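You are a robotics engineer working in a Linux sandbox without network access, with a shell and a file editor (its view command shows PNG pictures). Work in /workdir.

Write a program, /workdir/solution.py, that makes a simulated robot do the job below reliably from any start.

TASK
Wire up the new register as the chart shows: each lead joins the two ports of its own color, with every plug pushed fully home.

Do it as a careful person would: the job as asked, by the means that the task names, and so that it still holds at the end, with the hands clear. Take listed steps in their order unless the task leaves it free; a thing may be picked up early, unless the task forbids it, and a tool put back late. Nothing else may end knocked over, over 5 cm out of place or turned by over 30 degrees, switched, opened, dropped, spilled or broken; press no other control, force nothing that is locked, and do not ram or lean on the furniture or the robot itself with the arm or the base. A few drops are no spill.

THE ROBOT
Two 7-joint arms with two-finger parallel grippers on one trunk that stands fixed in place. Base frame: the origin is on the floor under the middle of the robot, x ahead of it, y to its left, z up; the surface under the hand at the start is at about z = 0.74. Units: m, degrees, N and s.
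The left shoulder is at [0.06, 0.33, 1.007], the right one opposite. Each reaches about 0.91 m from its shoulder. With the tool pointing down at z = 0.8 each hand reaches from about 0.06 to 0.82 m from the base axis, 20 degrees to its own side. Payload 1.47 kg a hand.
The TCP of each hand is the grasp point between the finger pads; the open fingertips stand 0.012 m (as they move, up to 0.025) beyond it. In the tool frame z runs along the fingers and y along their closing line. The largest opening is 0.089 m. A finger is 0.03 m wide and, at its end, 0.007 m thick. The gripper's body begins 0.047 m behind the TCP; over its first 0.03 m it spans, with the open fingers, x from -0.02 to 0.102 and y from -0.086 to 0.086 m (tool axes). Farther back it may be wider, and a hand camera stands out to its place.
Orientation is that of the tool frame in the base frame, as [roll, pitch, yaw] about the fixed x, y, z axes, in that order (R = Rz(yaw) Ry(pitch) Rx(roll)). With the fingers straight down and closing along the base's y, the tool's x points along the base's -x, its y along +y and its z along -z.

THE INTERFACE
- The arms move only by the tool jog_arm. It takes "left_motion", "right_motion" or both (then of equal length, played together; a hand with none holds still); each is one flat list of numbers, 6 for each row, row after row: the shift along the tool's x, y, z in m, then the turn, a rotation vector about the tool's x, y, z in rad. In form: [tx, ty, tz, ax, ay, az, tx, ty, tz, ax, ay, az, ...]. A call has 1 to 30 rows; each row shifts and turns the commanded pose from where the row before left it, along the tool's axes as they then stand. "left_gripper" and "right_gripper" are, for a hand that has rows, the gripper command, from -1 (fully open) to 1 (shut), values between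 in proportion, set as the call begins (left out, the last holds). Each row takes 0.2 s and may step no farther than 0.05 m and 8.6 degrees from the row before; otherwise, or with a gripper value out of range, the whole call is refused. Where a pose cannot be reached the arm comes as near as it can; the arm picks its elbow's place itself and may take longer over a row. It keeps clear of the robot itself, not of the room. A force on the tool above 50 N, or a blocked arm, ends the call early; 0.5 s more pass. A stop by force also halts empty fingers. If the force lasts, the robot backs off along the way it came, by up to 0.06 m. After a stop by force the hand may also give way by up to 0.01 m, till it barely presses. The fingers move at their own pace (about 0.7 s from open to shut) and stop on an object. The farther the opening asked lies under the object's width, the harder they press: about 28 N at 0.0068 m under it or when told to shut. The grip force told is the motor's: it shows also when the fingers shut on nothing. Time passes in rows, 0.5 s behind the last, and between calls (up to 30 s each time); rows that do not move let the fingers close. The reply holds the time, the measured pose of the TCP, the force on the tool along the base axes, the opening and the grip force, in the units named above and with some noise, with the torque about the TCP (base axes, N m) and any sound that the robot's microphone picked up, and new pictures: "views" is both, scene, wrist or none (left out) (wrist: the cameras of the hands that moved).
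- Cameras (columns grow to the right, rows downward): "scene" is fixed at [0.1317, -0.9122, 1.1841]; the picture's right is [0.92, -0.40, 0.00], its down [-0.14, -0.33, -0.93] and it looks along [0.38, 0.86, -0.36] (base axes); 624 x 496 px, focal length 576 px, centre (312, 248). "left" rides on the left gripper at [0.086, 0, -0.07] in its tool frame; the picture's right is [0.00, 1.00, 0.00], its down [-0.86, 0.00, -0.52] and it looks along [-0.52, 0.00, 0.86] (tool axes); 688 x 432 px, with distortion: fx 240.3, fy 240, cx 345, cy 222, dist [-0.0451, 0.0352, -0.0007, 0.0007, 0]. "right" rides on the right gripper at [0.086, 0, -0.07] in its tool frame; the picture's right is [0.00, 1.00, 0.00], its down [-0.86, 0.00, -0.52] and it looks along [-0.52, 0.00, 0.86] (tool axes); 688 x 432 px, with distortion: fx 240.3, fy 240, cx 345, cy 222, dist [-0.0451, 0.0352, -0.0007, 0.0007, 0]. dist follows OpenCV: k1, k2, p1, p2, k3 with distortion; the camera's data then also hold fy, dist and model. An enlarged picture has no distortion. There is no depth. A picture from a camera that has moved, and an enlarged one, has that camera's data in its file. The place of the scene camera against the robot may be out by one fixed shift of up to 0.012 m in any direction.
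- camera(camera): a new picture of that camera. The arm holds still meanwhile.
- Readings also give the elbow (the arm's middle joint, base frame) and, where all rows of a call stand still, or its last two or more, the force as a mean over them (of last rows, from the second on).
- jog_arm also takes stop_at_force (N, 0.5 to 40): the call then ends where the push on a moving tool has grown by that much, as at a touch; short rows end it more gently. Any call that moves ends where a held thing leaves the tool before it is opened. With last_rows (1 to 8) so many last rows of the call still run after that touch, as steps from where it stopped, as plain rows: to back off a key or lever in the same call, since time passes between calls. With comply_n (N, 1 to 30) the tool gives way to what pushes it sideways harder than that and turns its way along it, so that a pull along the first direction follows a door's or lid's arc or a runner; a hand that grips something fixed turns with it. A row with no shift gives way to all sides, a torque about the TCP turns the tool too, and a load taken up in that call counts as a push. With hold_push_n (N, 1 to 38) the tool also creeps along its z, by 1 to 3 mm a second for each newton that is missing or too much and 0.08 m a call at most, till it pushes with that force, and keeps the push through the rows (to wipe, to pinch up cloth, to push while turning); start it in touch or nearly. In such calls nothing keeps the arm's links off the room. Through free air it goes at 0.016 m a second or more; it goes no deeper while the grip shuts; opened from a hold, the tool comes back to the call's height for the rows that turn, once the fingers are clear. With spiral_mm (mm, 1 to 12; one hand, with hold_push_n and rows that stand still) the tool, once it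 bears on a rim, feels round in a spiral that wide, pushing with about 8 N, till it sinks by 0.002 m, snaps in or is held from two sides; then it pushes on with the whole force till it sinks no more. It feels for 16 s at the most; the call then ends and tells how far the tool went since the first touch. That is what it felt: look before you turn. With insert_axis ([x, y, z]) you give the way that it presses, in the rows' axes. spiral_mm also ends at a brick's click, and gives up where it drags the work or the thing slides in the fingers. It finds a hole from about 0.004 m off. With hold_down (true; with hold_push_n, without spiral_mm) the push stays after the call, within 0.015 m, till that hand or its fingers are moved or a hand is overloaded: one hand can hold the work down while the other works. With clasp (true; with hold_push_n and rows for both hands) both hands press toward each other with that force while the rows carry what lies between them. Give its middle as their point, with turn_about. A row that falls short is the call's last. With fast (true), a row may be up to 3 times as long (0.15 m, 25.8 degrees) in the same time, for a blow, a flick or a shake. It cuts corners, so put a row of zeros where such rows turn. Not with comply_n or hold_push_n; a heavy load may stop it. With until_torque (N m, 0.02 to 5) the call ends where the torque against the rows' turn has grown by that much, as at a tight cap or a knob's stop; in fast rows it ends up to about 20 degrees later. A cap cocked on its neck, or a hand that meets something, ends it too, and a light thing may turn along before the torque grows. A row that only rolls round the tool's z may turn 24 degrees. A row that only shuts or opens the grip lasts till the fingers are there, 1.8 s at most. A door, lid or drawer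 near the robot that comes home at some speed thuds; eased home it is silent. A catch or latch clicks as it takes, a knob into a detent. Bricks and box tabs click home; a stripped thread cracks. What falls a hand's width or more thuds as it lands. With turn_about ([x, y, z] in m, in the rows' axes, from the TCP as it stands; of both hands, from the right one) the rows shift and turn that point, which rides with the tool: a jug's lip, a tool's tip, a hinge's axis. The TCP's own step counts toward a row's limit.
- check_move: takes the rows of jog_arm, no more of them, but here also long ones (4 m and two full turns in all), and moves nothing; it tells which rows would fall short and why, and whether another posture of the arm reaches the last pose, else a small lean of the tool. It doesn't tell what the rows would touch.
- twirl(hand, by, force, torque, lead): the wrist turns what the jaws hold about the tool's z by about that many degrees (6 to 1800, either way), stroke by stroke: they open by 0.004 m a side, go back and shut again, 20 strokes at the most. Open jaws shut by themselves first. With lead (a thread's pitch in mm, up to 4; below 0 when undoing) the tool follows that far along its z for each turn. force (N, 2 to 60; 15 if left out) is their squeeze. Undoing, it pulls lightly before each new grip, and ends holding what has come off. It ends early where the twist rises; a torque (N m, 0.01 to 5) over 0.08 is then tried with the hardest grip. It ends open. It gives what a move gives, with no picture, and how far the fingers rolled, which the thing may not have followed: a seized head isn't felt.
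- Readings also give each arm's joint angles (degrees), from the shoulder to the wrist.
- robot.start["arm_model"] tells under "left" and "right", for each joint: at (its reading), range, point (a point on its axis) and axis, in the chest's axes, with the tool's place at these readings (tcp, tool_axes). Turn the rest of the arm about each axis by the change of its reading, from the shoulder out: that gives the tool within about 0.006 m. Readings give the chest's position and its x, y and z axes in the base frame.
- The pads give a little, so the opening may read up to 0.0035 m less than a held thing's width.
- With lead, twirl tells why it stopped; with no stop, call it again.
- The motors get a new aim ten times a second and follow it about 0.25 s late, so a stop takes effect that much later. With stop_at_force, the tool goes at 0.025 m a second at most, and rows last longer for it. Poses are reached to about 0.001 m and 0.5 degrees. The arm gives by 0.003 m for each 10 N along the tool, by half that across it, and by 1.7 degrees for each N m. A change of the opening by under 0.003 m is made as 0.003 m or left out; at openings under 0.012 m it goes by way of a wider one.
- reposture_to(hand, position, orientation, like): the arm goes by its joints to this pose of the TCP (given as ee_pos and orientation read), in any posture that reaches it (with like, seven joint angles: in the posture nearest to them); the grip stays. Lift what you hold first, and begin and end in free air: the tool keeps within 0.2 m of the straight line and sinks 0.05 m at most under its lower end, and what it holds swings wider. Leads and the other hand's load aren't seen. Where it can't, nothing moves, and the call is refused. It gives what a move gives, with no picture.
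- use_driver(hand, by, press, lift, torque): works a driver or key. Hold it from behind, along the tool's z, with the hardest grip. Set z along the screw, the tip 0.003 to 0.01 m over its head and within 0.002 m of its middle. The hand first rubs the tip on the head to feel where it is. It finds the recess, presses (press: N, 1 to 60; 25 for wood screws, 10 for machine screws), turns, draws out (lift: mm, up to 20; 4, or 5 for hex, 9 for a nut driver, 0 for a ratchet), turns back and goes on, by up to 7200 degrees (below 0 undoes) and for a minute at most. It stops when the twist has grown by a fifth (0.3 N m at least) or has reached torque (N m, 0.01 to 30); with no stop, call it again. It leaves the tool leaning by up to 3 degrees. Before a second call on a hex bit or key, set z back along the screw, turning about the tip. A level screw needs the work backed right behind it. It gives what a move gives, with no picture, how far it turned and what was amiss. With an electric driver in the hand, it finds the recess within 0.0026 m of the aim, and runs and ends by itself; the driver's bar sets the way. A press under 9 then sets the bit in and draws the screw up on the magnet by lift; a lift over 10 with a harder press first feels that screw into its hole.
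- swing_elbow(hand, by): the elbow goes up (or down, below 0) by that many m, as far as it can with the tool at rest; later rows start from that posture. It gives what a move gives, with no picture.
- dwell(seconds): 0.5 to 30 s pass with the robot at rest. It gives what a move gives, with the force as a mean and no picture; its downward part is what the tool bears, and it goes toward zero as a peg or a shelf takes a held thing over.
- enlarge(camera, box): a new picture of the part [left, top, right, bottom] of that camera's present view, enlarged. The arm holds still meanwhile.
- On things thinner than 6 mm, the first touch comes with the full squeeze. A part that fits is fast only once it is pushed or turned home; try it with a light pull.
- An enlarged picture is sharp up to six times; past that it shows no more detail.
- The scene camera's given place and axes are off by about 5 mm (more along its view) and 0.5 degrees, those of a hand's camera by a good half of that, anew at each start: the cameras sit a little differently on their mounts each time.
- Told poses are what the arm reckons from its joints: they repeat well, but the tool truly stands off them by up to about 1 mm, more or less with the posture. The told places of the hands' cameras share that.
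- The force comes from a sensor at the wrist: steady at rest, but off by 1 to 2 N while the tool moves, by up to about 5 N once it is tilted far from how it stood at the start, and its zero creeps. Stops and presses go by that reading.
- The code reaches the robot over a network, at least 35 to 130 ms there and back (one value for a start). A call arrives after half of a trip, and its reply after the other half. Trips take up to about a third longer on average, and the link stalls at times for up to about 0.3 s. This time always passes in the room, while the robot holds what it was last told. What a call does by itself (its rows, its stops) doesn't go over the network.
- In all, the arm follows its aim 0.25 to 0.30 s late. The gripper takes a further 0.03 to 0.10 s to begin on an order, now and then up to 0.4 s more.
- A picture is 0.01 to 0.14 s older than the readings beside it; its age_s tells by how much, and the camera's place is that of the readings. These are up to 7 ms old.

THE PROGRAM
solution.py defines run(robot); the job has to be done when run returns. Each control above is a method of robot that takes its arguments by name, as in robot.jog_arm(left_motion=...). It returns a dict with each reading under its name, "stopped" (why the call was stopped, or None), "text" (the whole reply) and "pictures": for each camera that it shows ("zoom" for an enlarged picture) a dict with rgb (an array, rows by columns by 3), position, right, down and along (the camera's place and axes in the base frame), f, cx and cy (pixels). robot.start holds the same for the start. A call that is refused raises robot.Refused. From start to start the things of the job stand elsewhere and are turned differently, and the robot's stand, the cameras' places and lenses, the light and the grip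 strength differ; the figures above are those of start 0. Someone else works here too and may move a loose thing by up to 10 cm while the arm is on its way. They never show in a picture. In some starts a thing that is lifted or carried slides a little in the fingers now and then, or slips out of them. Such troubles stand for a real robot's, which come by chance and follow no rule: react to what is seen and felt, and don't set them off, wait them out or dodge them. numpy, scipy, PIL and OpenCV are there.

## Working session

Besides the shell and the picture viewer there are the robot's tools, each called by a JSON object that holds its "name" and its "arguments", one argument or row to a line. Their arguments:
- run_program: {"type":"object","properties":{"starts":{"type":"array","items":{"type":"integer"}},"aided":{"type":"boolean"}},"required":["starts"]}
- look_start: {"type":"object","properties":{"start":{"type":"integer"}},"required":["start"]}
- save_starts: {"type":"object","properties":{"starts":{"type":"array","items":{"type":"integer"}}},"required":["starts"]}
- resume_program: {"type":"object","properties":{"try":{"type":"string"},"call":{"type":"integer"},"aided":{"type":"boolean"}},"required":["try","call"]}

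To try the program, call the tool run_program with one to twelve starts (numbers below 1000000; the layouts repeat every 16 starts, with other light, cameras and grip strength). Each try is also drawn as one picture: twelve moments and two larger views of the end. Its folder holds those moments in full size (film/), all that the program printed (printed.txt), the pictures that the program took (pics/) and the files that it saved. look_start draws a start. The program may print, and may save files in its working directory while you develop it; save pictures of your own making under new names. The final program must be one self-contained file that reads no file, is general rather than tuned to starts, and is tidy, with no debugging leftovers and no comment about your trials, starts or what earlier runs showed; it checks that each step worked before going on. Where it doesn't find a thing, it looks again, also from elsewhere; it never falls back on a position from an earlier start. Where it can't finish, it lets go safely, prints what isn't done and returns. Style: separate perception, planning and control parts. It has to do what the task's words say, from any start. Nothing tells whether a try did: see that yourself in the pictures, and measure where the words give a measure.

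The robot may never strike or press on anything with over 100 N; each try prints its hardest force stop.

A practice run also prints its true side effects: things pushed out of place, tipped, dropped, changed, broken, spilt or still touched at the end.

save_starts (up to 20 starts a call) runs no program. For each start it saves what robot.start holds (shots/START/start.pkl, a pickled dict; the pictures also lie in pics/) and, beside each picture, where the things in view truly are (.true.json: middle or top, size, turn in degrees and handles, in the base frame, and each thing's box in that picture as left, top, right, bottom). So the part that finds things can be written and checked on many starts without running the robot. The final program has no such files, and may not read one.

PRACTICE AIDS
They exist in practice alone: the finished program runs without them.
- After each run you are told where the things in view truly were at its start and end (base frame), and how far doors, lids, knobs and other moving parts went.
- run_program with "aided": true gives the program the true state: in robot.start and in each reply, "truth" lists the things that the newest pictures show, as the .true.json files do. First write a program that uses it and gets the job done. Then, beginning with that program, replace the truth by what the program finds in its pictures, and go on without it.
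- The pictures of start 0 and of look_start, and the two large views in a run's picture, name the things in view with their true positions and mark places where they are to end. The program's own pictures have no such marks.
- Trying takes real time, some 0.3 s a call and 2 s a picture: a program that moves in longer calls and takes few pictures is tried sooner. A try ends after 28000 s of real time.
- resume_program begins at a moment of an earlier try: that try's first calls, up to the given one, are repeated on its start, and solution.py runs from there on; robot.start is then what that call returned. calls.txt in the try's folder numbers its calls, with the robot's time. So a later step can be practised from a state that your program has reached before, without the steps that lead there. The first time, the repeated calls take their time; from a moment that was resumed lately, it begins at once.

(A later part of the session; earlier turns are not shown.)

```bash
cd /workdir && cat src/00_head.py && cat src/50_control.py
```

```text
"""Wires up the register: each lead is plugged into the two ports of its own colour.

The hand cameras are first calibrated on the robot's own fingertips and the row of ports is
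surveyed. Then, plug by plug: look at the table, choose a plug, a port and a hand, pick the plug
up from above, line it up with the port in one enlarged picture and push it in till it snaps.
A plug that is covered, out of reach or badly turned is first moved to a better place, a lead that
lies far from its ports is towed out from under the others, and a plug that lies on its side is
passed to the other hand. Whatever goes wrong, the plug is laid down and the table is looked at anew.
Last, every plug is pressed home once more, since a tug on its lead may have drawn it out a little.

Frames: a plug's x runs toward its tip, from the middle of its body; a port's x runs into the
device, from the middle of the hole; z is up in both. Units are m, degrees and N.
"""

import functools
import heapq
import itertools
from collections import Counter
from dataclasses import dataclass, field, replace

import cv2
import numpy as np
from scipy import ndimage
from scipy.spatial.transform import Rotation

# ----------------------------------------------------------------------------
# The things of the job and the hand
# ----------------------------------------------------------------------------


@dataclass(frozen=True)
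class Shape:
    """A kind of plug: its body's section, its metal tip's length and the rim of its port."""
    width: float
    height: float
    tip: float
    rim: tuple
    is_round: bool = False


FLAT = Shape(0.018, 0.011, 0.009, (0.0146, 0.0071))
SQUARE = Shape(0.017, 0.014, 0.013, (0.0142, 0.0104))
BARREL = Shape(0.013, 0.013, 0.0095, (0.0066, 0.0066), is_round=True)
SHAPES = {"red": FLAT, "green": FLAT, "blue": FLAT, "orange": SQUARE, "yellow": SQUARE, "white": BARREL}
HUES = {"red": (-20, 12), "orange": (12, 35), "yellow": (35, 70), "green": (95, 175), "blue": (195, 255)}

HALF_BODY = 0.016           # half the length of a plug's body
BODY_ROUNDING = 0.002
COLLAR = 0.010              # the strain relief behind the body
CABLE = 0.004               # diameter
LEAD_LENGTH = 0.47
PATCH = (0.034, 0.026)      # the coloured field round a port

TABLE_Z = 0.74
PORT_Z = TABLE_Z + 0.0357
TABLE_DEPTH = 0.31          # from the devices' fronts to the table's edge
TABLE_HALF_LENGTH = 0.65
DEVICE_STEPS = ((0.0, 0.106), (0.032, 0.17), (0.12, 0.35))  # how far back the devices get how high

SIDES = ("left", "right")
OUTWARD = {"left": 1, "right": -1}
FULL_OPENING = 0.089
FINGER_END = 0.025          # beyond the TCP, with the fingers nearly shut
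FINGER_HALF_WIDTH = 0.015
FINGER_THICKNESS = 0.008
SHOULDERS = {side: np.array([0.06, 0.33 * OUTWARD[side], 1.007]) for side in SIDES}
CAMERA_PLACE = np.array([0.086, 0.0, -0.07])
X, Y, Z = np.eye(3)

# ----------------------------------------------------------------------------
# Geometry
# ----------------------------------------------------------------------------


def other_side(side):
    return SIDES[1 - SIDES.index(side)]


def unit(vector):
    return np.asarray(vector, float) / np.linalg.norm(vector)


def turn(axis, degrees):
    return Rotation.from_euler(axis, degrees, degrees=True).as_matrix()


def wrap(degrees):
    return (degrees + 180) % 360 - 180


def azimuth(vector):
    return np.degrees(np.arctan2(vector[..., 1], vector[..., 0]))


def ramp(values, low, high):
    return np.clip((values - low) / (high - low), 0, 1)


def grid(xs, ys, z=0.0):
    """The points of a grid, shaped (len(xs), len(ys), 3)."""
    x, y = np.meshgrid(xs, ys, indexing="ij")
    return np.stack([x, y, np.full(x.shape, float(z))], -1)


@dataclass
class Pose:
    p: np.ndarray
    R: np.ndarray = field(default_factory=lambda: np.eye(3))

    def apply(self, points):
        return np.asarray(points, float) @ self.R.T + self.p

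    def local(self, points):
        return (np.asarray(points, float) - self.p) @ self.R

    def __matmul__(self, other):
        return Pose(self.apply(other.p), self.R @ other.R)

    def inverse(self):
        return Pose(-self.p @ self.R, self.R.T)

    def moved(self, shift):
        return Pose(self.p + shift, self.R)

    def ahead(self, distance):
        return self.moved(distance * self.R[:, 0])

    def at_height(self, z):
        return self.moved((z - self.p[2]) * Z)

    def turn_to(self, other):
        """The rotation vector, in this pose's axes, that leads to the other's orientation."""
        return Rotation.from_matrix(self.R.T @ other.R).as_rotvec()

    def gap_to(self, other):
        """Distance and angle to another pose."""
        return np.linalg.norm(other.p - self.p), np.degrees(np.linalg.norm(self.turn_to(other)))

    def turned(self, degrees, pivot=None):
        """This pose, turned about the vertical through itself or through a pivot."""
        R = turn("z", degrees)
        return Pose(self.p if pivot is None else pivot + R @ (self.p - pivot), R @ self.R)

    def rolled(self, degrees):
        return Pose(self.p, self.R @ turn("x", degrees))

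    def toward(self, other, share):
        """The pose this share of the way to another."""
        part_turn = Rotation.from_rotvec(share * self.turn_to(other)).as_matrix()
        return Pose(self.p + share * (other.p - self.p), self.R @ part_turn)

    @property
    def yaw(self):
        return azimuth(self.R[:, 0])


def subdivide(path, step, angle):
    """The path with poses put in between, none farther from the last than this step and angle."""
    poses = [path[0]]
    for start, end in zip(path, path[1:]):
        distance, degrees = start.gap_to(end)
        count = int(max(1, np.ceil(distance / step), np.ceil(degrees / angle)))
        poses += [start.toward(end, number / count) for number in range(1, count + 1)]
    return poses


@dataclass(eq=False)
class Port:
    colour: str
    pose: Pose
    filled: bool = False
    resistance: float = 30.0    # the push that it takes to slide its plug in
    is_pressed: bool = False    # its plug was pressed to the very bottom after the last tug on any lead

    @property
    def seat(self):
        """The pose of a plug that is fully home."""
        return self.pose.ahead(-HALF_BODY)


@dataclass(eq=False)
class Plug:
    """A plug that lies on the table. `cable` follows its cable from the collar on, as far as it shows.

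    Of a hidden plug only the cable shows, and its pose is a guess.
    """
    colour: str
    pose: Pose
    on_side: bool = False
    table: "TableMap" = None
    cable: np.ndarray = None
    is_hidden: bool = False

    @property
    def section(self):
        """Width and height as it lies."""
        shape = SHAPES[self.colour]
        return (shape.height, shape.width) if self.on_side else (shape.width, shape.height)


class Setback(Exception):
    """A step did not work; the plug is laid down and the table is looked at anew."""


class LiesOtherwise(Setback):
    """The fingers feel that a plug lies on its side where it was taken to lie flat, or the other way round."""


# ----------------------------------------------------------------------------
# Control: the arms
# ----------------------------------------------------------------------------

def rows_along(path):
    return [np.r_[start.local(end.p), start.turn_to(end)] for start, end in zip(path, path[1:])]


def motions(rows):
    """The arguments for these rows of each hand, filled up to one length."""
    count = max(map(len, rows.values()))
    return {f"{side}_motion": np.vstack([*own, np.zeros((count - len(own), 6))]).ravel().tolist()
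            for side, own in rows.items()}


class Arms:
    """Both arms, with the latest readings."""

    def __init__(self, robot):
        self.robot, self.readings = robot, robot.start
        self.arm = {side: Arm(self, side) for side in SIDES}

    def jog(self, rows, opening=None, **options):
        """Plays rows, given by side. Returns whether they all ran."""
        grippers = {f"{side}_gripper": max(1 - 2 * gap / FULL_OPENING, -1) for side, gap in (opening or {}).items()}
        for first in range(0, max(map(len, rows.values())), 30):
            part = {side: own[first:first + 30] for side, own in rows.items()}
            self.readings = self.robot.jog_arm(**motions(part), **grippers, **options)
            if self.readings["stopped"]:
                return False
        return True

    def follow(self, paths, opening=None, pace=1.0, **options):
        rows = {side: rows_along(subdivide([self.arm[side].pose, *path], 0.046 * pace, 8.2 * pace))
                for side, path in paths.items()}
        return self.jog(rows, opening, **options)

    def can_do(self, row, job):
        paths = job.paths(row, {side: arm.pose for side, arm in self.arm.items()})
        rows = {side: rows_along([self.arm[side].pose, *path]) for side, path in paths.items()}
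        try:
            return "fall short" not in self.robot.check_move(**motions(rows))["text"]
        except self.robot.Refused:
            return False


class Arm:
    """One arm, with its gripper and its camera."""

    def __init__(self, arms, side):
        self.arms, self.side = arms, side
        self.lens, self.lens_pose = View(arms.readings["pictures"][side]), self.pose
        self.mount, self.gains = np.zeros(4), np.ones(3)
        self.wrist_sense = np.sign(arms.readings["arm_model"][side]["axis"][-1][2])
        self.easy_posture = None

    def read(self, name):
        return np.array(self.arms.readings[f"{self.side}_{name}"], float)

    @property
    def pose(self):
        return Pose(self.read("ee_pos"), turn("xyz", self.read("orientation")))

    @property
    def force(self):
        return self.read("wrist_force")

    @property
    def width(self):
        return float(self.read("gripper_width"))

    @property
    def heard_snap(self):
        return "snap" in self.arms.readings.get("heard", "")

    @property
    def unwinding(self):
        """The turn about the vertical that brings the wrist to the middle of its range."""
        return -self.wrist_sense * self.read("joint angles")[-1]

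    def has_lost(self, width):
        """Whether the fingers have shut farther since they held something of this width."""
        return self.width < width - 0.002

    def follow(self, path, opening=None, **options):
        return self.arms.follow({self.side: path}, None if opening is None else {self.side: opening}, **options)

    def feel_along(self, path, force):
        """Follows a path till a force of this size stops the hand and stays. Returns whether it got to the end."""
        rest, width = self.force, self.width
        poses = subdivide([self.pose, *path], 0.045, 8)[1:]
        for _ in range(4):
            if self.follow(poses, stop_at_force=force):
                return True
            gaps = [np.dot(self.pose.gap_to(pose), (1, 0.002)) for pose in poses]
            if np.linalg.norm(self.force - rest) > 0.5 * force or self.has_lost(width) or gaps[-1] < 0.0025:
                break
            poses = poses[min(np.argmin(gaps) + 1, len(poses) - 1):]
        return False

    def nudge(self, shift, rotation=np.zeros(3), **options):
        """Moves the arm's aim by one small step, given in the base's axes."""
        R = self.pose.R
        return self.arms.jog({self.side: [np.r_[shift @ R, rotation @ R]]}, **options)

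    def reposture(self, pose):
        """Goes to a pose, if possible in the arm's usual posture."""
        orientation = Rotation.from_matrix(pose.R).as_euler("xyz", degrees=True).tolist()
        try:
            self.arms.readings = self.arms.robot.reposture_to(
                hand=self.side, position=pose.p.tolist(), orientation=orientation, like=self.easy_posture.tolist())
        except self.arms.robot.Refused:
            self.follow([pose])

    def set_opening(self, opening):
        self.arms.jog({self.side: [np.zeros(6)] * 2}, {self.side: opening})

    def view(self, picture):
        return View(picture, self.mount, self.gains)

    def picture(self):
        return self.arms.robot.camera(camera=self.side)["pictures"][self.side]

    def enlarged(self, points):
        """An enlarged picture that takes in these points."""
        pixels = self.lens.project(self.lens_pose.apply(self.pose.local(points.reshape(-1, 3))))
        pixels = np.clip(pixels, 0, self.lens.rgb.shape[1::-1])
        box = np.r_[np.floor(pixels.min(0)), np.ceil(pixels.max(0))].astype(int).tolist()
        return self.arms.robot.enlarge(camera=self.side, box=box)["pictures"]["zoom"]


# ----------------------------------------------------------------------------
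# Control: looking
# ----------------------------------------------------------------------------

GOOD_FIT = 0.85
WIDE_OPEN = {side: FULL_OPENING for side in SIDES}
OVERVIEWS = ((0.0, 0.0), (-0.05, -0.10), (0.02, 0.12), (-0.09, 0.04))  # shifts of the cameras: ahead and outward


def calibrate(arms):
    """Finds each camera's colour cast and true mount from its open fingers, seen against the table."""
    round_the_fingertips = [(0.045, 0.07, 0.03), (0.045, -0.07, 0.03), (-0.025, 0.06, 0.0), (-0.025, -0.06, 0.0)]
    best_fit = dict.fromkeys(SIDES, 0.0)
    for x, y in ((0.30, 0.22), (0.24, 0.12), (0.26, 0.32), (0.22, 0.40)):
        arms.follow({side: [camera_pose((x, y * OUTWARD[side], TABLE_Z + 0.34), 0, -12)] for side in SIDES}, WIDE_OPEN)
        for side, arm in arms.arm.items():
            if best_fit[side] < GOOD_FIT:
                picture = arm.enlarged(arm.pose.apply(round_the_fingertips))
                mount, fit = camera_mount(picture, arm.pose, arm.width)
                if fit > best_fit[side]:
                    best_fit[side], arm.mount, arm.gains = fit, mount, colour_gains(picture)
        if min(best_fit.values()) >= GOOD_FIT:
            return


def survey(arms):
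    """Looks at the devices' fronts from more and more places till all ports are found. Returns them and their row."""
    views, found = [], None
    for x, left, right in ((0.30, 0.22, -0.32), (0.36, 0.05, -0.48), (0.36, 0.36, -0.14), (0.26, 0.14, -0.24)):
        places = {"left": (x, left, TABLE_Z + 0.31), "right": (x, right, TABLE_Z + 0.31)}
        arms.follow({side: [camera_pose(place, 0, 20)] for side, place in places.items()})
        views += [arm.view(arm.picture()) for arm in arms.arm.values()]
        found = find_ports(views)
        if found and len(found[0]) == 2 * len(SHAPES):
            break
    return found


def go_to_overview(arms, row, shift=OVERVIEWS[0]):
    """Brings both hands to their overviews, in their usual postures."""
    def path(arm):
        drawn_back = in_lane(row, arm.pose.at_height(max(arm.pose.p[2], TABLE_Z + 0.13)), 0.14)
        return [drawn_back, *swing(drawn_back, goals[arm.side], arm.unwinding)]

    goals = {side: overview_pose(row, side, shift) for side in SIDES}
    if not arms.follow({side: path(arm) for side, arm in arms.arm.items()}, WIDE_OPEN):
< truncated lines 386-462 >
...       guess = replace(port, pose=port.pose.moved(across * port.pose.R[:, 1]))
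        if across:
            arm.feel_along([guess.seat.ahead(-STAND_OFF) @ held.inverse()], TOUCH)
        view, seen = look_at_held_plug(arm, port.colour, held, guess.pose.p + 0.02 * Z)
        pose = measure_port(view, guess, SHAPES[port.colour].width)
        if pose:
            port.pose = pose
            break
    return seen


# ----------------------------------------------------------------------------
# Control: picking up, laying down and plugging in
# ----------------------------------------------------------------------------

TOUCH = 4.0             # ends a descent
SNAG = 6.0              # ends a carry
TUG = 12.0              # ends a tow
RIM_PUSH = 15.0         # a plug that has not begun to slide in by then stands on the rim
HARDEST_PUSH = 40.0
EXTRA_PUSH = 4.0        # over that which made a plug snap in
HARDEST_PRESS = 32.0    # on a plug that has snapped in
DRAGGING_PUSH = 6.0
YIELDING = 0.00012      # sideways in each step of a push, in m per N
AIMS = 0.001 * np.array([(0, 1.2), (0, 3), (0, -1.5), (1.3, 1.2), (-1.3, 1.2), (0, -4)])  # across and up
GIVE = np.array([0.0004, 0.00025, 0.00025])  # of the arm, in m per N: along a push and across it


def hover(arms, row, job):
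    """Brings the hand over the grip, while the other hand makes way."""
    arm, idle = arms.arm[job.side], other_side(job.side)
    path = job.approach_path(row, arm.pose)
    arms.follow({job.side: path, idle: [parking_pose(idle)]}, {job.side: job.grip.opening})
    if arm.pose.gap_to(path[-1])[0] > 0.01:
        raise Setback("the hand did not get over it")


def reach_down(arm, grip):
    """Brings the open fingers down to either side of what they are to grip."""
    over_cables = replace(grip, rise=max(grip.rise, CABLE + 0.0005)).tool
    landing = over_cables.moved(grip.slide)
    arm.follow([landing.at_height(arm.pose.p[2]), landing.moved(0.035 * Z)], grip.opening)
    if grip.entry and not (arm.feel_along([landing], TOUCH) and arm.feel_along([over_cables], SNAG)):
        raise Setback("the fingers were held back")
    if not arm.feel_along([grip.tool], TOUCH) and not grip.is_on_cable:
        arm.nudge(0.0005 * Z)
    rise = arm.pose.p[2] - replace(grip, rise=0).tool.p[2]
    if rise > 0.002 + (0 if grip.is_on_cable else max(grip.rise, CABLE)):
        raise Setback("a finger came down on something")


def shut_on(arm, job):
    """Shuts the fingers and checks by their width what they hold."""
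    arm.set_opening(0)
    shape, is_exact = SHAPES[job.plug.colour], isinstance(job, (Insertion, Handover))
    if is_exact and not shape.is_round and abs(arm.width - job.plug.section[1]) < 0.001:
        raise LiesOtherwise("the plug lies flat" if job.plug.on_side else "the plug lies on its side")
    if job.grip.is_on_cable:
        is_held = 0.001 < arm.width < CABLE + 0.002
    elif is_exact:
        is_held = abs(arm.width - job.grip.width) < (0.001 if job.plug.on_side else 0.0006)
    else:
        is_held = arm.width > shape.height - 0.002
    if not is_held:
        raise Setback("the fingers did not get a clean hold")


def take_hold(arm, job):
    """Grips, and grips again if a plug stands out too little to go home. Returns its pose in the tool's frame."""
    reach_down(arm, job.grip)
    shut_on(arm, job)
    if not isinstance(job, Insertion):
        return job.held
    held = Pose((arm.pose.inverse() @ job.gripped).p * (1, 0, 1), job.held.R)
    for _ in range(2):
        _, seen = look_at_held_plug(arm, job.plug.colour, held)
        if not seen or protrusion(seen) > 0.002:
            break
        arm.set_opening(arm.width + 0.005)
        arm.feel_along([arm.pose.moved((protrusion(seen) - protrusion(held)) * job.gripped.R[:, 0])], SNAG)
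        shut_on(arm, job)
    return held


def check_hold(arm, width):
    if arm.has_lost(width):
        raise Setback("it slipped out of the fingers")


def carry(arm, row, job, held):
    width, start, end = arm.width, arm.pose, job.end_pose(held)
    if arm.feel_along(job.lifting_path(start), SNAG):
        arm.feel_along(job.carrying_path(row, arm.pose, end), TUG if isinstance(job, Tow) else SNAG)
    check_hold(arm, width)
    if arm.pose.gap_to(end)[0] > 0.01:
        raise Setback("it was held back on the way")


def lay_down(arm, shift):
    """Moves what the hand holds aside by this shift and lowers it to the table."""
    arm.feel_along([arm.pose.at_height(max(arm.pose.p[2], TABLE_Z + FINGER_END + HOVER)).moved(shift)], SNAG)
    arm.feel_along([resting_on_table(arm.pose, arm.width + SPARE_OPENING, 0.005)], TOUCH)


def let_go(arm):
    """Opens the fingers, a little for a plug and more for a cable, and draws them straight off."""
    arm.set_opening(max(arm.width + SPARE_OPENING, 0.028 * (arm.width < 2 * CABLE)))
    arm.feel_along([backed_off(arm.pose, 0.035)], 2 * SNAG)


def get_clear(arm, row):
    """Rises till no cable can hang on a finger unfelt. One that does is given slack and stripped off on the table."""
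    for _ in range(4):
        low, rest = in_lane(row, arm.pose), arm.force
        if arm.feel_along([low, low.at_height(TABLE_Z + 0.28)], TOUCH):
            return
        pull = unit((arm.force - rest) * (1, 1, 0) + 1e-6 * row.R[:, 0])
        low = resting_on_table(in_lane(row, low.moved(0.04 * pull)), arm.width, 0.002)
        arm.feel_along([low], 2 * SNAG)
        arm.set_opening(0.05 if arm.width < 0.04 else 0.015)


def drag(arm, job):
    """Sets the shut fingers on a plug or a cable and slides it over the table, as far as it goes easily."""
    rest, on_table = arm.force, job.grip.tool
    arm.feel_along([on_table], TOUCH)
    if arm.pose.p[2] - on_table.p[2] < FLAT.width + 2 * CABLE:
        for _ in range(3):
            onward = arm.pose.moved((job.target.p - job.start.p) / 3)
            arm.follow([arm.pose, arm.pose, onward], pace=0.15, hold_push_n=DRAGGING_PUSH)
            if np.linalg.norm((arm.force - rest)[:2]) > SNAG:
                break
    arm.follow([backed_off(arm.pose, HOVER)])


def withdraw(arm):
    """Lets go of a plug that the other hand holds too, and makes way."""
    let_go(arm)
    clear = backed_off(arm.pose, 0.1)
    arm.follow([clear, *swing(clear, parking_pose(arm.side), arm.unwinding)])


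def hand_over(giver, taker, job, held):
    """The giver lets go only if the taker's fingers have shut on the plug."""
    *approach, tool = job.taking_path(taker.pose, giver.pose @ held)
    if taker.follow(approach, job.onward.grip.opening):
        taker.feel_along([tool], TOUCH)
    if taker.pose.gap_to(tool)[0] < 0.003:
        taker.set_opening(0)
    if abs(taker.width - job.onward.grip.width) > 0.003:
        withdraw(taker)
        raise Setback("the other hand did not get hold of it")
    withdraw(giver)


def tip_in_port(arm, port, held):
    """Where the held plug's tip is, in the port's frame, and the turn that would line the plug up."""
    plug = arm.pose @ held
    tip = port.pose.local(plug.ahead(HALF_BODY + SHAPES[port.colour].tip).p)
    return tip, plug.R @ plug.turn_to(port.pose)


def line_up(arm, port, held):
    """Brings the tip to just before the hole in ever shorter steps, each of which takes out the last one's miss."""
    for gap in (0.007, 0.003):
        arm.follow([port.seat.ahead(-SHAPES[port.colour].tip - gap) @ held.inverse()], stop_at_force=TOUCH)


def push_home(arm, port, held):
    """Pushes step by step, giving way sideways. Returns the push that made the plug snap in, or None."""
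    rest, width, touched, hardest = arm.force, arm.width, None, TOUCH
    for _ in range(45):
        tip, rotation = tip_in_port(arm, port, held)
        force = (arm.force - rest) @ port.pose.R
        hardest = max(hardest, -force[0])
        if touched is None and -force[0] > 2.5:
            touched = tip[0]
        if -force[0] > HARDEST_PUSH or -force[0] > RIM_PUSH and tip[0] < touched + 0.001:
            break
        if tip[0] - (touched or 0) > SHAPES[port.colour].tip + 0.005 or arm.has_lost(width):
            break
        step = -0.7 * tip if touched is None else YIELDING * force
        step[0] = 0.0015 if touched is None else 0.002
        arm.nudge(port.pose.R @ step, 0.5 * rotation)
        if arm.heard_snap:
            press_to_bottom(arm, replace(port, resistance=hardest), rest)
            return hardest
    unload(arm, rest)
    return None


def press_to_bottom(arm, port, rest):
    """Pushes harder than it takes to slide a plug, or as hard as the grip holds. Returns whether it got so far."""
    push = min(port.resistance + EXTRA_PUSH, HARDEST_PRESS)
    for _ in range(15):
        force = (arm.force - rest) @ port.pose.R
        is_pressed = -force[0] > push or protrusion(arm.pose.inverse() @ port.seat) < 0.001
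        if is_pressed:
            break
        arm.nudge(port.pose.R @ np.r_[np.clip(GIVE[0] * (push + force[0]), 0.002, 0.005), YIELDING * force[1:]])
    unload(arm, rest)
    return is_pressed


def unload(arm, rest):
    """Takes the arm's aim back, first along the push, till the hand hardly presses."""
    for give in (GIVE * X, GIVE, GIVE, GIVE):
        force = arm.force - rest
        if np.linalg.norm(force) < 4:
            return
        arm.nudge(give * force)


def plug_in(arm, port, as_gripped):
    """Tries one aim after the other, as long as the plug lies straight in the fingers and stands out of them."""
    width = arm.width
    for across, up in AIMS:
        seen = look_at_port(arm, port, as_gripped)
        held, aim = seen or as_gripped, replace(port, pose=port.pose @ Pose(np.array([0, across, up])))
        if protrusion(held) < -0.002:
            break
        line_up(arm, aim, held)
        check_hold(arm, width)
        resistance = push_home(arm, aim, held)
        if resistance:
            port.filled, port.resistance = True, resistance
            return
        has_turned = tip_in_port(arm, aim, held)[0][0] > SHAPES[port.colour].tip + 0.001
        arm.follow([port.seat.ahead(-STAND_OFF) @ held.inverse()])
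        port.filled = arm.has_lost(width)  # the plug may have stayed in the port; the next overview tells
        check_hold(arm, width)
        if has_turned or not seen:
            break
    raise Setback("the plug did not go in")


def do_job(arms, row, ports, tables, job):
    arm = arms.arm[job.side]
    hover(arms, row, job)
    if isinstance(job, Drag):
        drag(arm, job)
        return
    job = home_in(arm, row, ports, job)
    try:
        held = take_hold(arm, job)
    except (Setback, arms.robot.Refused):
        let_go(arm)
        raise
    try:
        carry(arm, row, job, held)
        if isinstance(job, Handover):
            hand_over(arm, arms.arm[job.onward.side], job, held)
            arm, job, held = arms.arm[job.onward.side], job.onward, job.onward.held
            shut_on(arm, job)
            carry(arm, row, job, held)
        if isinstance(job, Insertion):
            plug_in(arm, job.port, held)
    except (Setback, arms.robot.Refused):
        if arm.width > 0.001:
            lay_down(arm, shift_to_free_place(row, tables, job.plug.colour, arm.pose @ held))
        let_go(arm)
        get_clear(arm, row)
        raise
    let_go(arm)
    if job.grip.is_on_cable:
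        get_clear(arm, row)


def press_again(arms, row, job):
    """Takes a plug that is in its port and presses it to the bottom."""
    arm = arms.arm[job.side]
    hover(arms, row, job)
    rest = arm.force
    try:
        reach_down(arm, job.grip)
        arm.set_opening(0)
        if arm.has_lost(job.grip.width):
            raise Setback("the fingers did not get hold of the plug")
        job.port.is_pressed = press_to_bottom(arm, job.port, rest)
    finally:
        let_go(arm)


# ----------------------------------------------------------------------------
# The whole job
# ----------------------------------------------------------------------------

MOST_JOBS = 70


def plug_all_in(arms, row, ports, planner):
    """Works till the pictures show a plug in every port or no more can be done. Returns whether it tried any job."""
    tried_before, fruitless = planner.jobs_tried, 0
    while fruitless < len(OVERVIEWS):
        tables = take_stock(arms, row, ports, fruitless)
        if all(port.filled for port in ports) or planner.jobs_tried == MOST_JOBS:
            break
        job = planner.choose(loose_plugs(tables, ports), tables)
        fruitless = 0 if job else fruitless + 1
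        if job:
            try:
                do_job(arms, row, ports, tables, job)
                planner.note(job, None)
            except (Setback, arms.robot.Refused) as setback:
                print(f"{job.plug.colour} lead: {setback}; looking again.")
                planner.note(job, setback)
    return planner.jobs_tried > tried_before


def press_along_row(arms, row, ports, side, choices):
    """One hand presses those plugs home for which it has one of so many easiest ways."""
    turned = 0
    for port in ports:
        jobs = [replace(job, reaching_turn=job.reaching_turn - turned) for job in pressings(row, port)[:choices]]
        job = next((job for job in jobs if job.side == side and arms.can_do(row, job)), None)
        if job:
            turned += job.reaching_turn
            try:
                press_again(arms, row, job)
            except Setback as setback:
                print(f"{port.colour} lead: {setback}; it is still to be pressed home.")
    if turned:
        go_to_overview(arms, row)


def press_all_home(arms, row, ports):
    """Each plug is pressed by the hand that reaches it best or, failing that, in any way."""
    for port in ports:
        port.is_pressed = False
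    for choices, side in itertools.product((1, 4), SIDES):
        waiting = [port for port in ports if port.filled and not port.is_pressed]
        press_along_row(arms, row, sorted(waiting, key=lambda port: -abs(port.pose.p[1])), side, choices)


def wire_up(arms, row, ports):
    planner = Planner(row, ports, functools.partial(arms.can_do, row))
    while plug_all_in(arms, row, ports, planner):
        press_all_home(arms, row, ports)


def report(ports):
    """Prints what is not done."""
    faults = []
    for colour in SHAPES:
        own = of_colour(ports, colour)
        if not own:
            faults.append(f"the {colour} ports were not found")
        elif not all(port.filled for port in own):
            faults.append(f"the {colour} lead is not plugged in at both ends")
        elif not all(port.is_pressed for port in own):
            faults.append(f"the {colour} lead is plugged in, but could not be pressed home once more")
    print(f"Not done: {'; '.join(faults)}." if faults else "All leads are plugged in and pressed home.")


def run(robot):
    arms = Arms(robot)
    calibrate(arms)
    ports, row = survey(arms) or ([], None)
    ports = [port for port in ports if mate_of(port, ports)]
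    if ports:
        wire_up(arms, row, ports)
    report(ports)
```

```bash
cd /workdir && cat src/40_plan.py | head -400
```

```text
# ----------------------------------------------------------------------------
# Planning: poses and paths of the hand
# ----------------------------------------------------------------------------

DOWN = np.diag([-1.0, 1.0, -1.0])   # fingers down, the camera behind them
HOVER = 0.065                       # the height of the last look and of carrying
LANE = 0.10                         # this far from the devices the hand can turn freely
HIGH_CARRY = 0.22                   # a lead's second plug goes this high, so that its loop sweeps nothing
FIRST_TOW = np.array([-0.20, -0.03, 0.28])  # the far end of a tow: before, beyond and above the port
SECOND_TOW = np.array([-0.32, 0.03, 0.28])
STAND_OFF = 0.038                   # how far before its seat a plug is lined up
DRAW = 0.05                         # how far a plug is pulled out by its cable before it is lifted
DRAG = 0.075                        # how far a plug is slid out from the devices
GRIP_SETBACK = 0.005                # the fingers' middle behind that of the body
SPARE_OPENING = 0.010


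def camera_pose(place, heading, tilt):
    """The tool's pose that puts its camera at this place. A tilt above zero lets it look farther ahead."""
    R = turn("z", heading) @ turn("y", -tilt) @ DOWN
    return Pose(np.asarray(place) - R @ CAMERA_PLACE, R)


def overview_pose(row, side, shift=(0.0, 0.0)):
    """The pose from which a hand sees its half of the table, with its wrist in the middle of its range."""
    place = row.apply([shift[0] - 0.135, OUTWARD[side] * (0.27 + shift[1]), 0.36])
    return camera_pose(place, row.yaw + 180, -16)


def parking_pose(side):
    return Pose(SHOULDERS[side] + (0.26, 0.17 * OUTWARD[side], 0), turn("z", 180) @ DOWN)


def hand_points(opening):
    """The hand's outermost points, in the tool's frame; the first four are the fingers' ends."""
    finger, knuckle = opening / 2 + FINGER_THICKNESS, 0.054 + 0.36 * opening
    corners = [(0.015, finger, FINGER_END), (-0.015, finger, FINGER_END), (0.02, knuckle, -0.045),
               (-0.02, knuckle, -0.045), (-0.02, knuckle, -0.075), (0.02, knuckle, -0.075), (-0.038, 0.04, -0.077),
               (-0.053, 0.03, -0.083), (-0.053, 0.03, -0.12), (0.11, 0.03, -0.06), (0.11, 0.03, -0.11)]
    return np.array([(x, sign * y, z) for x, y, z in corners for sign in (1, -1)])


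def is_clear(row, tool, opening):
    """Whether the hand keeps off the devices and their feet."""
    depth, _, height = row.local(tool.apply(hand_points(opening))).T
    in_device = [(depth > back - 0.005) & (height < top + 0.003) for back, top in DEVICE_STEPS]
    return not np.any(in_device) and np.all(depth[:4] < -0.014)


def is_over_table(row, place):
    x, y, _ = row.local(place)
    return x > -TABLE_DEPTH - 0.005 and abs(y) < TABLE_HALF_LENGTH - 0.01


def resting_on_table(tool, opening, rise):
    """This pose, raised or lowered till the hand's lowest point is so far over the table."""
    return tool.moved((TABLE_Z + rise - tool.apply(hand_points(opening))[:, 2].min()) * Z)


def protrusion(held):
    """How far the body of a plug, given in the tool's frame, stands out before the fingers' ends."""
    return HALF_BODY - held.local(hand_points(0)[:4])[:, 0].max()


def backed_off(tool, distance):
    return tool.moved(-distance * tool.R[:, 2])


def in_lane(row, tool, distance=LANE):
    """This pose, drawn back from the devices to at least that distance."""
    return tool.moved(-max(row.local(tool.p)[0] + distance, 0) * row.R[:, 0])


def swing(start, end, degrees, pivot=None):
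    """Poses from start to end that turn the way round that is nearest to so many degrees.

    They lie on a straight line or, with a pivot that they pass on the inside of the turn, on an arc about it.
    """
    degrees += wrap(end.yaw - start.yaw - degrees)
    shares = np.linspace(0, 1, 6)[1:]
    places = start.p + shares[:, None] * (end.p - start.p)
    if pivot is not None:
        first, last = (complex(*(pose.p - pivot)[:2]) for pose in (start, end))
        arc = np.angle(last / first)
        if arc * degrees > 0:
            spokes = (abs(first) + shares * (abs(last) - abs(first))) * np.exp(1j * (np.angle(first) + shares * arc))
            places[:, :2] = pivot[:2] + np.c_[spokes.real, spokes.imag]
    return [Pose(place, end.turned((share - 1) * degrees).R) for place, share in zip(places, shares)]


@dataclass
class Grip:
    """Where and how the hand takes a plug or, if `piece` holds some of its points, a cable."""
    spot: Pose                  # its x runs along the plug or the cable, toward the tip
    width: float                # of what is between the fingers; 0 if they are shut and set on top of it
    piece: np.ndarray = None
    way: float = 0.0            # along the cable, from the plug's collar
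    tilt: float = 0.0           # the hand leans back by this much
    skew: float = 0.0           # and is turned against the plug by this much
    is_reversed: bool = False   # the camera is on the tip's side
    rise: float = 0.0005        # of the fingers' ends over the table
    spare: float = SPARE_OPENING
    entry: float = 0.0          # the fingers come down so far ahead, and push crossing cables off as they slide in
    backing_cost: float = 0.2   # of an entry from behind, which leaves the lead on top of those cables
    cost: float = 0.0

    @property
    def is_on_cable(self):
        return self.piece is not None

    @property
    def opening(self):
        return self.width + self.spare + 1.6 * FINGER_HALF_WIDTH * np.tan(np.radians(abs(self.skew)))

    @property
    def tool(self):
        R = self.spot.R @ turn("z", self.skew + 180 * self.is_reversed) @ turn("y", -self.tilt) @ DOWN
        return resting_on_table(Pose(self.spot.p - (FINGER_END - 0.004) * R[:, 2], R), self.opening, self.rise)

    @property
    def slide(self):
        return self.entry * self.spot.R[:, 0]

    def is_near(self, other):
        is_alike = self.is_on_cable == other.is_on_cable and (self.width > 0) == (other.width > 0)
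        return is_alike and np.linalg.norm(self.spot.p - other.spot.p) < 0.012


@dataclass
class PlugMove:
    """A plug's way from `start` to a better place on the table. The other jobs are variations of it."""
    plug: Plug
    grip: Grip
    start: Pose
    target: Pose
    carrying_turn: float
    side: str = None
    reaching_turn: float = 0.0  # of the hand, from the overview to the grip
    cost: float = 0.0
    pivot: np.ndarray = None    # the lead's bend, which stays put if the plug goes round it
    rise: float = 0.0           # of the way, over the usual height of carrying

    @property
    def gripped(self):
        """The plug's pose once the fingers are shut and have turned it their way."""
        return self.start.turned(self.grip.skew, self.grip.spot.p)

    @property
    def held(self):
        """What is carried, in the tool's frame."""
        return self.grip.tool.inverse() @ self.gripped

    def approach_path(self, row, start):
        """From high over the table to the hover over the grip."""
        hover = self.grip.tool.moved(HOVER * Z)
        return swing(start, in_lane(row, hover.moved(0.04 * Z), 0.14), self.reaching_turn) + [hover]

    def lifting_path(self, start):
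        """From the grip to the height of carrying. A plug that is covered is first drawn free."""
        if self.grip.entry:
            drawn = start.moved(0.012 * Z + self.grip.slide + 0.025 * unit(self.grip.slide))
            return [start.moved(0.003 * Z), drawn, drawn.at_height(start.p[2] + HOVER)]
        if not self.grip.is_on_cable:
            return [start.moved(HOVER * Z)]
        drawn = start.moved(0.01 * Z - DRAW * self.grip.spot.R[:, 0])
        return [start.moved(0.008 * Z), drawn, drawn.moved(0.02 * Z)]

    def carrying_path(self, row, lifted, end):
        """Over the other leads and down."""
        above = end.at_height(max(lifted.p[2], end.p[2]))
        first, last = in_lane(row, lifted), in_lane(row, above)
        across = [first, *(in_lane(row, pose) for pose in swing(first, last, self.carrying_turn, self.pivot))]
        return [*(pose.moved(self.rise * Z) for pose in across), last, above, end]

    def end_pose(self, held):
        return resting_on_table(self.target @ held.inverse(), self.grip.opening, max(self.grip.rise, 0) / 4 + 0.002)

    def farthest_pose(self, end):
        return end

    def key_poses(self):
        """The poses that ask most of the arm, each with the turn that is made from the grip on."""
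        return [(self.grip.tool, 0), (self.end_pose(self.held), self.carrying_turn)]

    def paths(self, row, starts):
        """The whole way of each hand, with some turn to spare at the grip and at the target."""
        tool, end, idle = self.grip.tool, self.end_pose(self.held), other_side(self.side)
        lifting, spare = self.lifting_path(tool), 4 * np.sign(self.reaching_turn + np.array([0, self.carrying_turn]))
        path = [*self.approach_path(row, starts[self.side]), tool.turned(spare[0]), *lifting,
                *self.carrying_path(row, lifting[-1], end), self.farthest_pose(end).turned(spare[1])]
        return {self.side: path, idle: [parking_pose(idle)]}


@dataclass
class Insertion(PlugMove):
    """A plug's way into its port."""
    port: Port = None

    def end_pose(self, held):
        return self.target.ahead(-STAND_OFF) @ held.inverse()

    def farthest_pose(self, end):
        return end.moved((STAND_OFF + 0.015) * self.target.R[:, 0])


@dataclass
class Tow(Insertion):
    """The way of a stray lead's first plug: up and past its port, to draw the lead out from under the others."""

    reach: np.ndarray = None

    def far_end(self, end):
        """The pose at which the hand turns back, and its turn against the pose at the port."""
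        onward = -np.sign(self.port.pose.local(self.start.p)[1])
        return Pose(self.port.pose.apply(self.reach * (1, onward, 1)), end.turned(60 * onward).R), 60 * onward

    def carrying_path(self, row, lifted, end):
        far, turned = self.far_end(end)
        first, above = in_lane(row, lifted), end.at_height(lifted.p[2])
        out, back = swing(first, far, self.carrying_turn + turned), swing(far, in_lane(row, above), -turned)
        return [first, *out, *back, above, end]

    def key_poses(self):
        far, turned = self.far_end(self.end_pose(self.held))
        return [(far, self.carrying_turn + turned), *super().key_poses()]


@dataclass
class Handover(PlugMove):
    """The way of a plug that lies on its side to where the other hand takes it by its flanks, for the `onward` job.

    The hands meet at a right angle, each leaning to its own side.
    """
    onward: Insertion = None

    def end_pose(self, held):
        return self.target @ held.inverse()

    def taking_path(self, start, plug):
        """The other hand's way to the plug that is held out at this pose."""
        tool = plug.rolled(90 * OUTWARD[self.side]) @ self.onward.held.inverse()
        beside = Pose(tool.p - 0.11 * OUTWARD[self.side] * Y, self.onward.grip.tool.R)
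        return [*swing(start, beside, self.onward.reaching_turn), backed_off(tool, 0.05), tool]

    def paths(self, row, starts):
        giving, end = super().paths(row, starts)[self.side], self.end_pose(self.held)
        leaving = [end, backed_off(end, 0.1), Pose(parking_pose(self.side).p, self.grip.tool.R)]
        parking, at_port = parking_pose(self.onward.side), self.onward.end_pose(self.onward.held)
        *approach, tool = self.taking_path(parking, end @ self.held)
        taking = [parking] * (len(giving) - len(approach)) + approach + [tool] * len(leaving)
        plugging = [tool.moved(HOVER * Z), at_port.moved(2 * HOVER * Z), self.onward.farthest_pose(at_port)]
        return {self.side: giving + leaving, self.onward.side: taking + plugging}


@dataclass
class Haul(PlugMove):
    """The way of a cable whose plug hangs over the table's edge: up and in, to bring the plug onto the table."""

    def lifting_path(self, start):
        return [start.moved(0.008 * Z), start.moved(0.04 * Z)]

    def carrying_path(self, row, lifted, end):
        return [end.moved(HIGH_CARRY * Z), end]


class Drag(PlugMove):
    """The way of what lies too near the devices to be gripped: out over the table, under the shut fingers."""


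def stretch(side, tool):
    """How near a pose is to the end of the arm's reach; from 1 on it is beyond it."""
    return max(0, (np.linalg.norm(tool.p - 0.25 * tool.R[:, 2] - SHOULDERS[side]) - 0.60) / 0.15)


def strain(side, tool, turned):
    """The same, for the arm's reach and the wrist's range, if the hand has turned so far from the overview."""
    wrist = abs(azimuth(tool.p - 0.25 * tool.R[:, 2] - SHOULDERS[side]) - 12 * OUTWARD[side] - turned)
    return max(stretch(side, tool), (wrist - 165) / 75)


def with_hands(row, job):
    """A job as either hand could do it, the easiest way first, but for what is plainly out of reach."""
    poses, jobs = job.key_poses(), []
    nearest = wrap(job.grip.tool.yaw - row.yaw)
    for side, reaching in itertools.product(SIDES, (nearest, nearest - np.copysign(360, nearest))):
        effort = max(strain(side, pose, reaching + turned) for pose, turned in poses)
        if effort < 1:
            cost = effort + 10 * max(effort - 0.7, 0) + abs(reaching) / 1000
            jobs.append(replace(job, side=side, reaching_turn=reaching, cost=cost))
    if jobs and is_clear(row, poses[-1][0], job.grip.opening):
        yield from sorted(jobs, key=lambda job: job.cost)


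# ----------------------------------------------------------------------------
# Planning: grips
# ----------------------------------------------------------------------------

SKEW = 16
ENTRIES = (0, *np.arange(0.02, 0.085, 0.01), *-np.arange(0.02, 0.065, 0.01))
BLOCKED = 7.0           # a grip that costs this much for what lies in its way is not tried


def finger_area(grip, z, first=0.0, last=0.0, margin=0.0):
    """Points at this height that the open fingers cover on their way between two places ahead of the grip."""
    reach = FINGER_HALF_WIDTH + margin
    along = np.arange(min(first, last) - reach, max(first, last) + reach + 0.004, 0.002)
    beside = np.arange(grip.width / 2 + 0.002, grip.opening / 2 + FINGER_THICKNESS + margin, 0.0015)
    return grip.spot.at_height(TABLE_Z).apply(grid(along, np.r_[beside, -beside], z))


def obstruction(plug, grip):
    """The cost of what lies where the fingers come down, across what they are to grip, and between the two."""
    table, landing = plug.table, grip.spot.at_height(TABLE_Z).moved(grip.slide)
    foreign, clutter = (table.others[plug.colour], table.clutter) if grip.is_on_cable else surroundings(plug)

    def plugs_in(area):
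        return np.mean(np.minimum(table.at(clutter, area), table.at(table.bodies, area)) > 0.5)

    along, span = np.arange(-FINGER_HALF_WIDTH, FINGER_HALF_WIDTH + 0.004, 0.002), grip.opening / 2 + FINGER_THICKNESS
    between = grid(along, np.linspace(-0.4, 0.4, 5) * grip.width, CABLE if grip.is_on_cable else plug.section[1])
    cost = 6 * table.share(clutter, finger_area(grip, CABLE / 2, grip.entry, grip.entry))
    cost += min(80 * plugs_in(finger_area(grip, 2 * CABLE, grip.entry, grip.entry, 0.002)), 3)
    cost += min(30 * plugs_in(finger_area(grip, 2 * CABLE, grip.entry, grip.entry, 0.010)), 0.8)
    cost += 25 * table.share(foreign, landing.apply(between))
    cost += 25 * table.overhung(landing.apply(grid(along, np.linspace(-span, span, 21))), plug.colour)
    if not grip.entry:
        return cost + 1.5 * (not grip.is_on_cable and may_scoop(plug))
    cost += 6 * table.share(clutter, finger_area(grip, 3 * CABLE, grip.entry, grip.entry))
    cost += 40 * plugs_in(finger_area(grip, 2 * CABLE, grip.entry))
    cost += BLOCKED * table.is_at_seated_plug(finger_area(grip, 0, grip.entry))
    return cost + 0.3 + 7 * abs(grip.entry) + grip.backing_cost * (grip.entry < 0) + 0.3 * is_hemmed_in(plug, grip)


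def may_scoop(plug):
    """Whether another lead may pass over a plug's front end, and be lifted with it."""
    nose = np.arange(HALF_BODY - 0.006, HALF_BODY + SHAPES[plug.colour].tip + 0.003, 0.002)
    above = np.array([grid(nose, np.linspace(-0.014, 0.014, 5), z) for z in np.linspace(0.008, PORT_Z - TABLE_Z, 5)])
    return plug.table.share(surroundings(plug)[0], plug.pose.at_height(TABLE_Z).apply(above)) > 0.025


def is_hemmed_in(plug, grip):
    """Whether a cable shows where the fingers end up."""
    return plug.table.share(surroundings(plug)[1], finger_area(grip, CABLE / 2)) > 0.04


def best_entry(row, plug, grip):
    """The grip with its easiest entry, and the cost of what lies in the way of that."""
    entries = [replace(grip, entry=entry) for entry in ((0,) if grip.is_on_cable else ENTRIES)]
    costs = [obstruction(plug, entry) if has_room(row, entry) else BLOCKED for entry in entries]
    return entries[np.argmin(costs)], min(costs)


def has_room(row, grip):
    shifts = [slide + rise * Z for slide in (0, grip.slide) for rise in (0, 0.03, HOVER)]
    return all(is_clear(row, grip.tool.moved(shift), grip.opening) for shift in shifts)


def skewed_grips(row, plug, grips):
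    """The grips; those for which the devices leave the hand no room are turned more squarely to them."""
    heading = wrap(2 * (plug.pose.yaw - row.yaw)) / 2
    return [grip if grip.is_on_cable or has_room(row.ahead(-0.003), grip)
            else replace(grip, skew=-np.clip(heading, -SKEW, SKEW), cost=grip.cost + 0.4) for grip in grips]


def body_grip(plug, **style):
    return Grip(plug.pose.ahead(-GRIP_SETBACK), SHAPES[plug.colour].width, **style)


def cable_grips(cable, index, cost):
    """The two grips at a point of a cable, wide enough for its bend there."""
    bend = (sag(cable, index, 2) + sag(cable, index, 3)) / 2
    grip = Grip(cable_pose(cable, index).moved(bend / 2), CABLE + 0.003 + np.linalg.norm(bend),
                cable[max(index - 6, 0):index + 7], index * CABLE_STEP, rise=-0.0015, cost=cost)
    return [grip, replace(grip, is_reversed=True)]


def inserting_grips(plug, **style):
    if plug.is_hidden or plug.on_side:
        return []
    cost = 2.5 * rests_on_cable(plug)
    return [body_grip(plug, tilt=5, cost=cost, **style), body_grip(plug, tilt=13, cost=cost + 0.4, **style)]


def passing_grips(plug):
    """Grips on the front end of a plug that lies on its side."""
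    if plug.is_hidden or not plug.on_side:
        return []
    grip = Grip(plug.pose.ahead(0.021), plug.section[0], spare=1.5 * SPARE_OPENING)
    return [replace(grip, is_reversed=True), replace(grip, cost=0.2)]


def moving_grips(plug):
    """Grips on the body and on the cable."""
    grips = []
    if not plug.is_hidden:
        grip = body_grip(plug, cost=1.5 * rests_on_cable(plug))
        grips += [grip, replace(grip, is_reversed=True, cost=grip.cost + 0.2)]
    for index in (4, 6, 8, 11, 14, 18, 22, 27, 32, 38):
```

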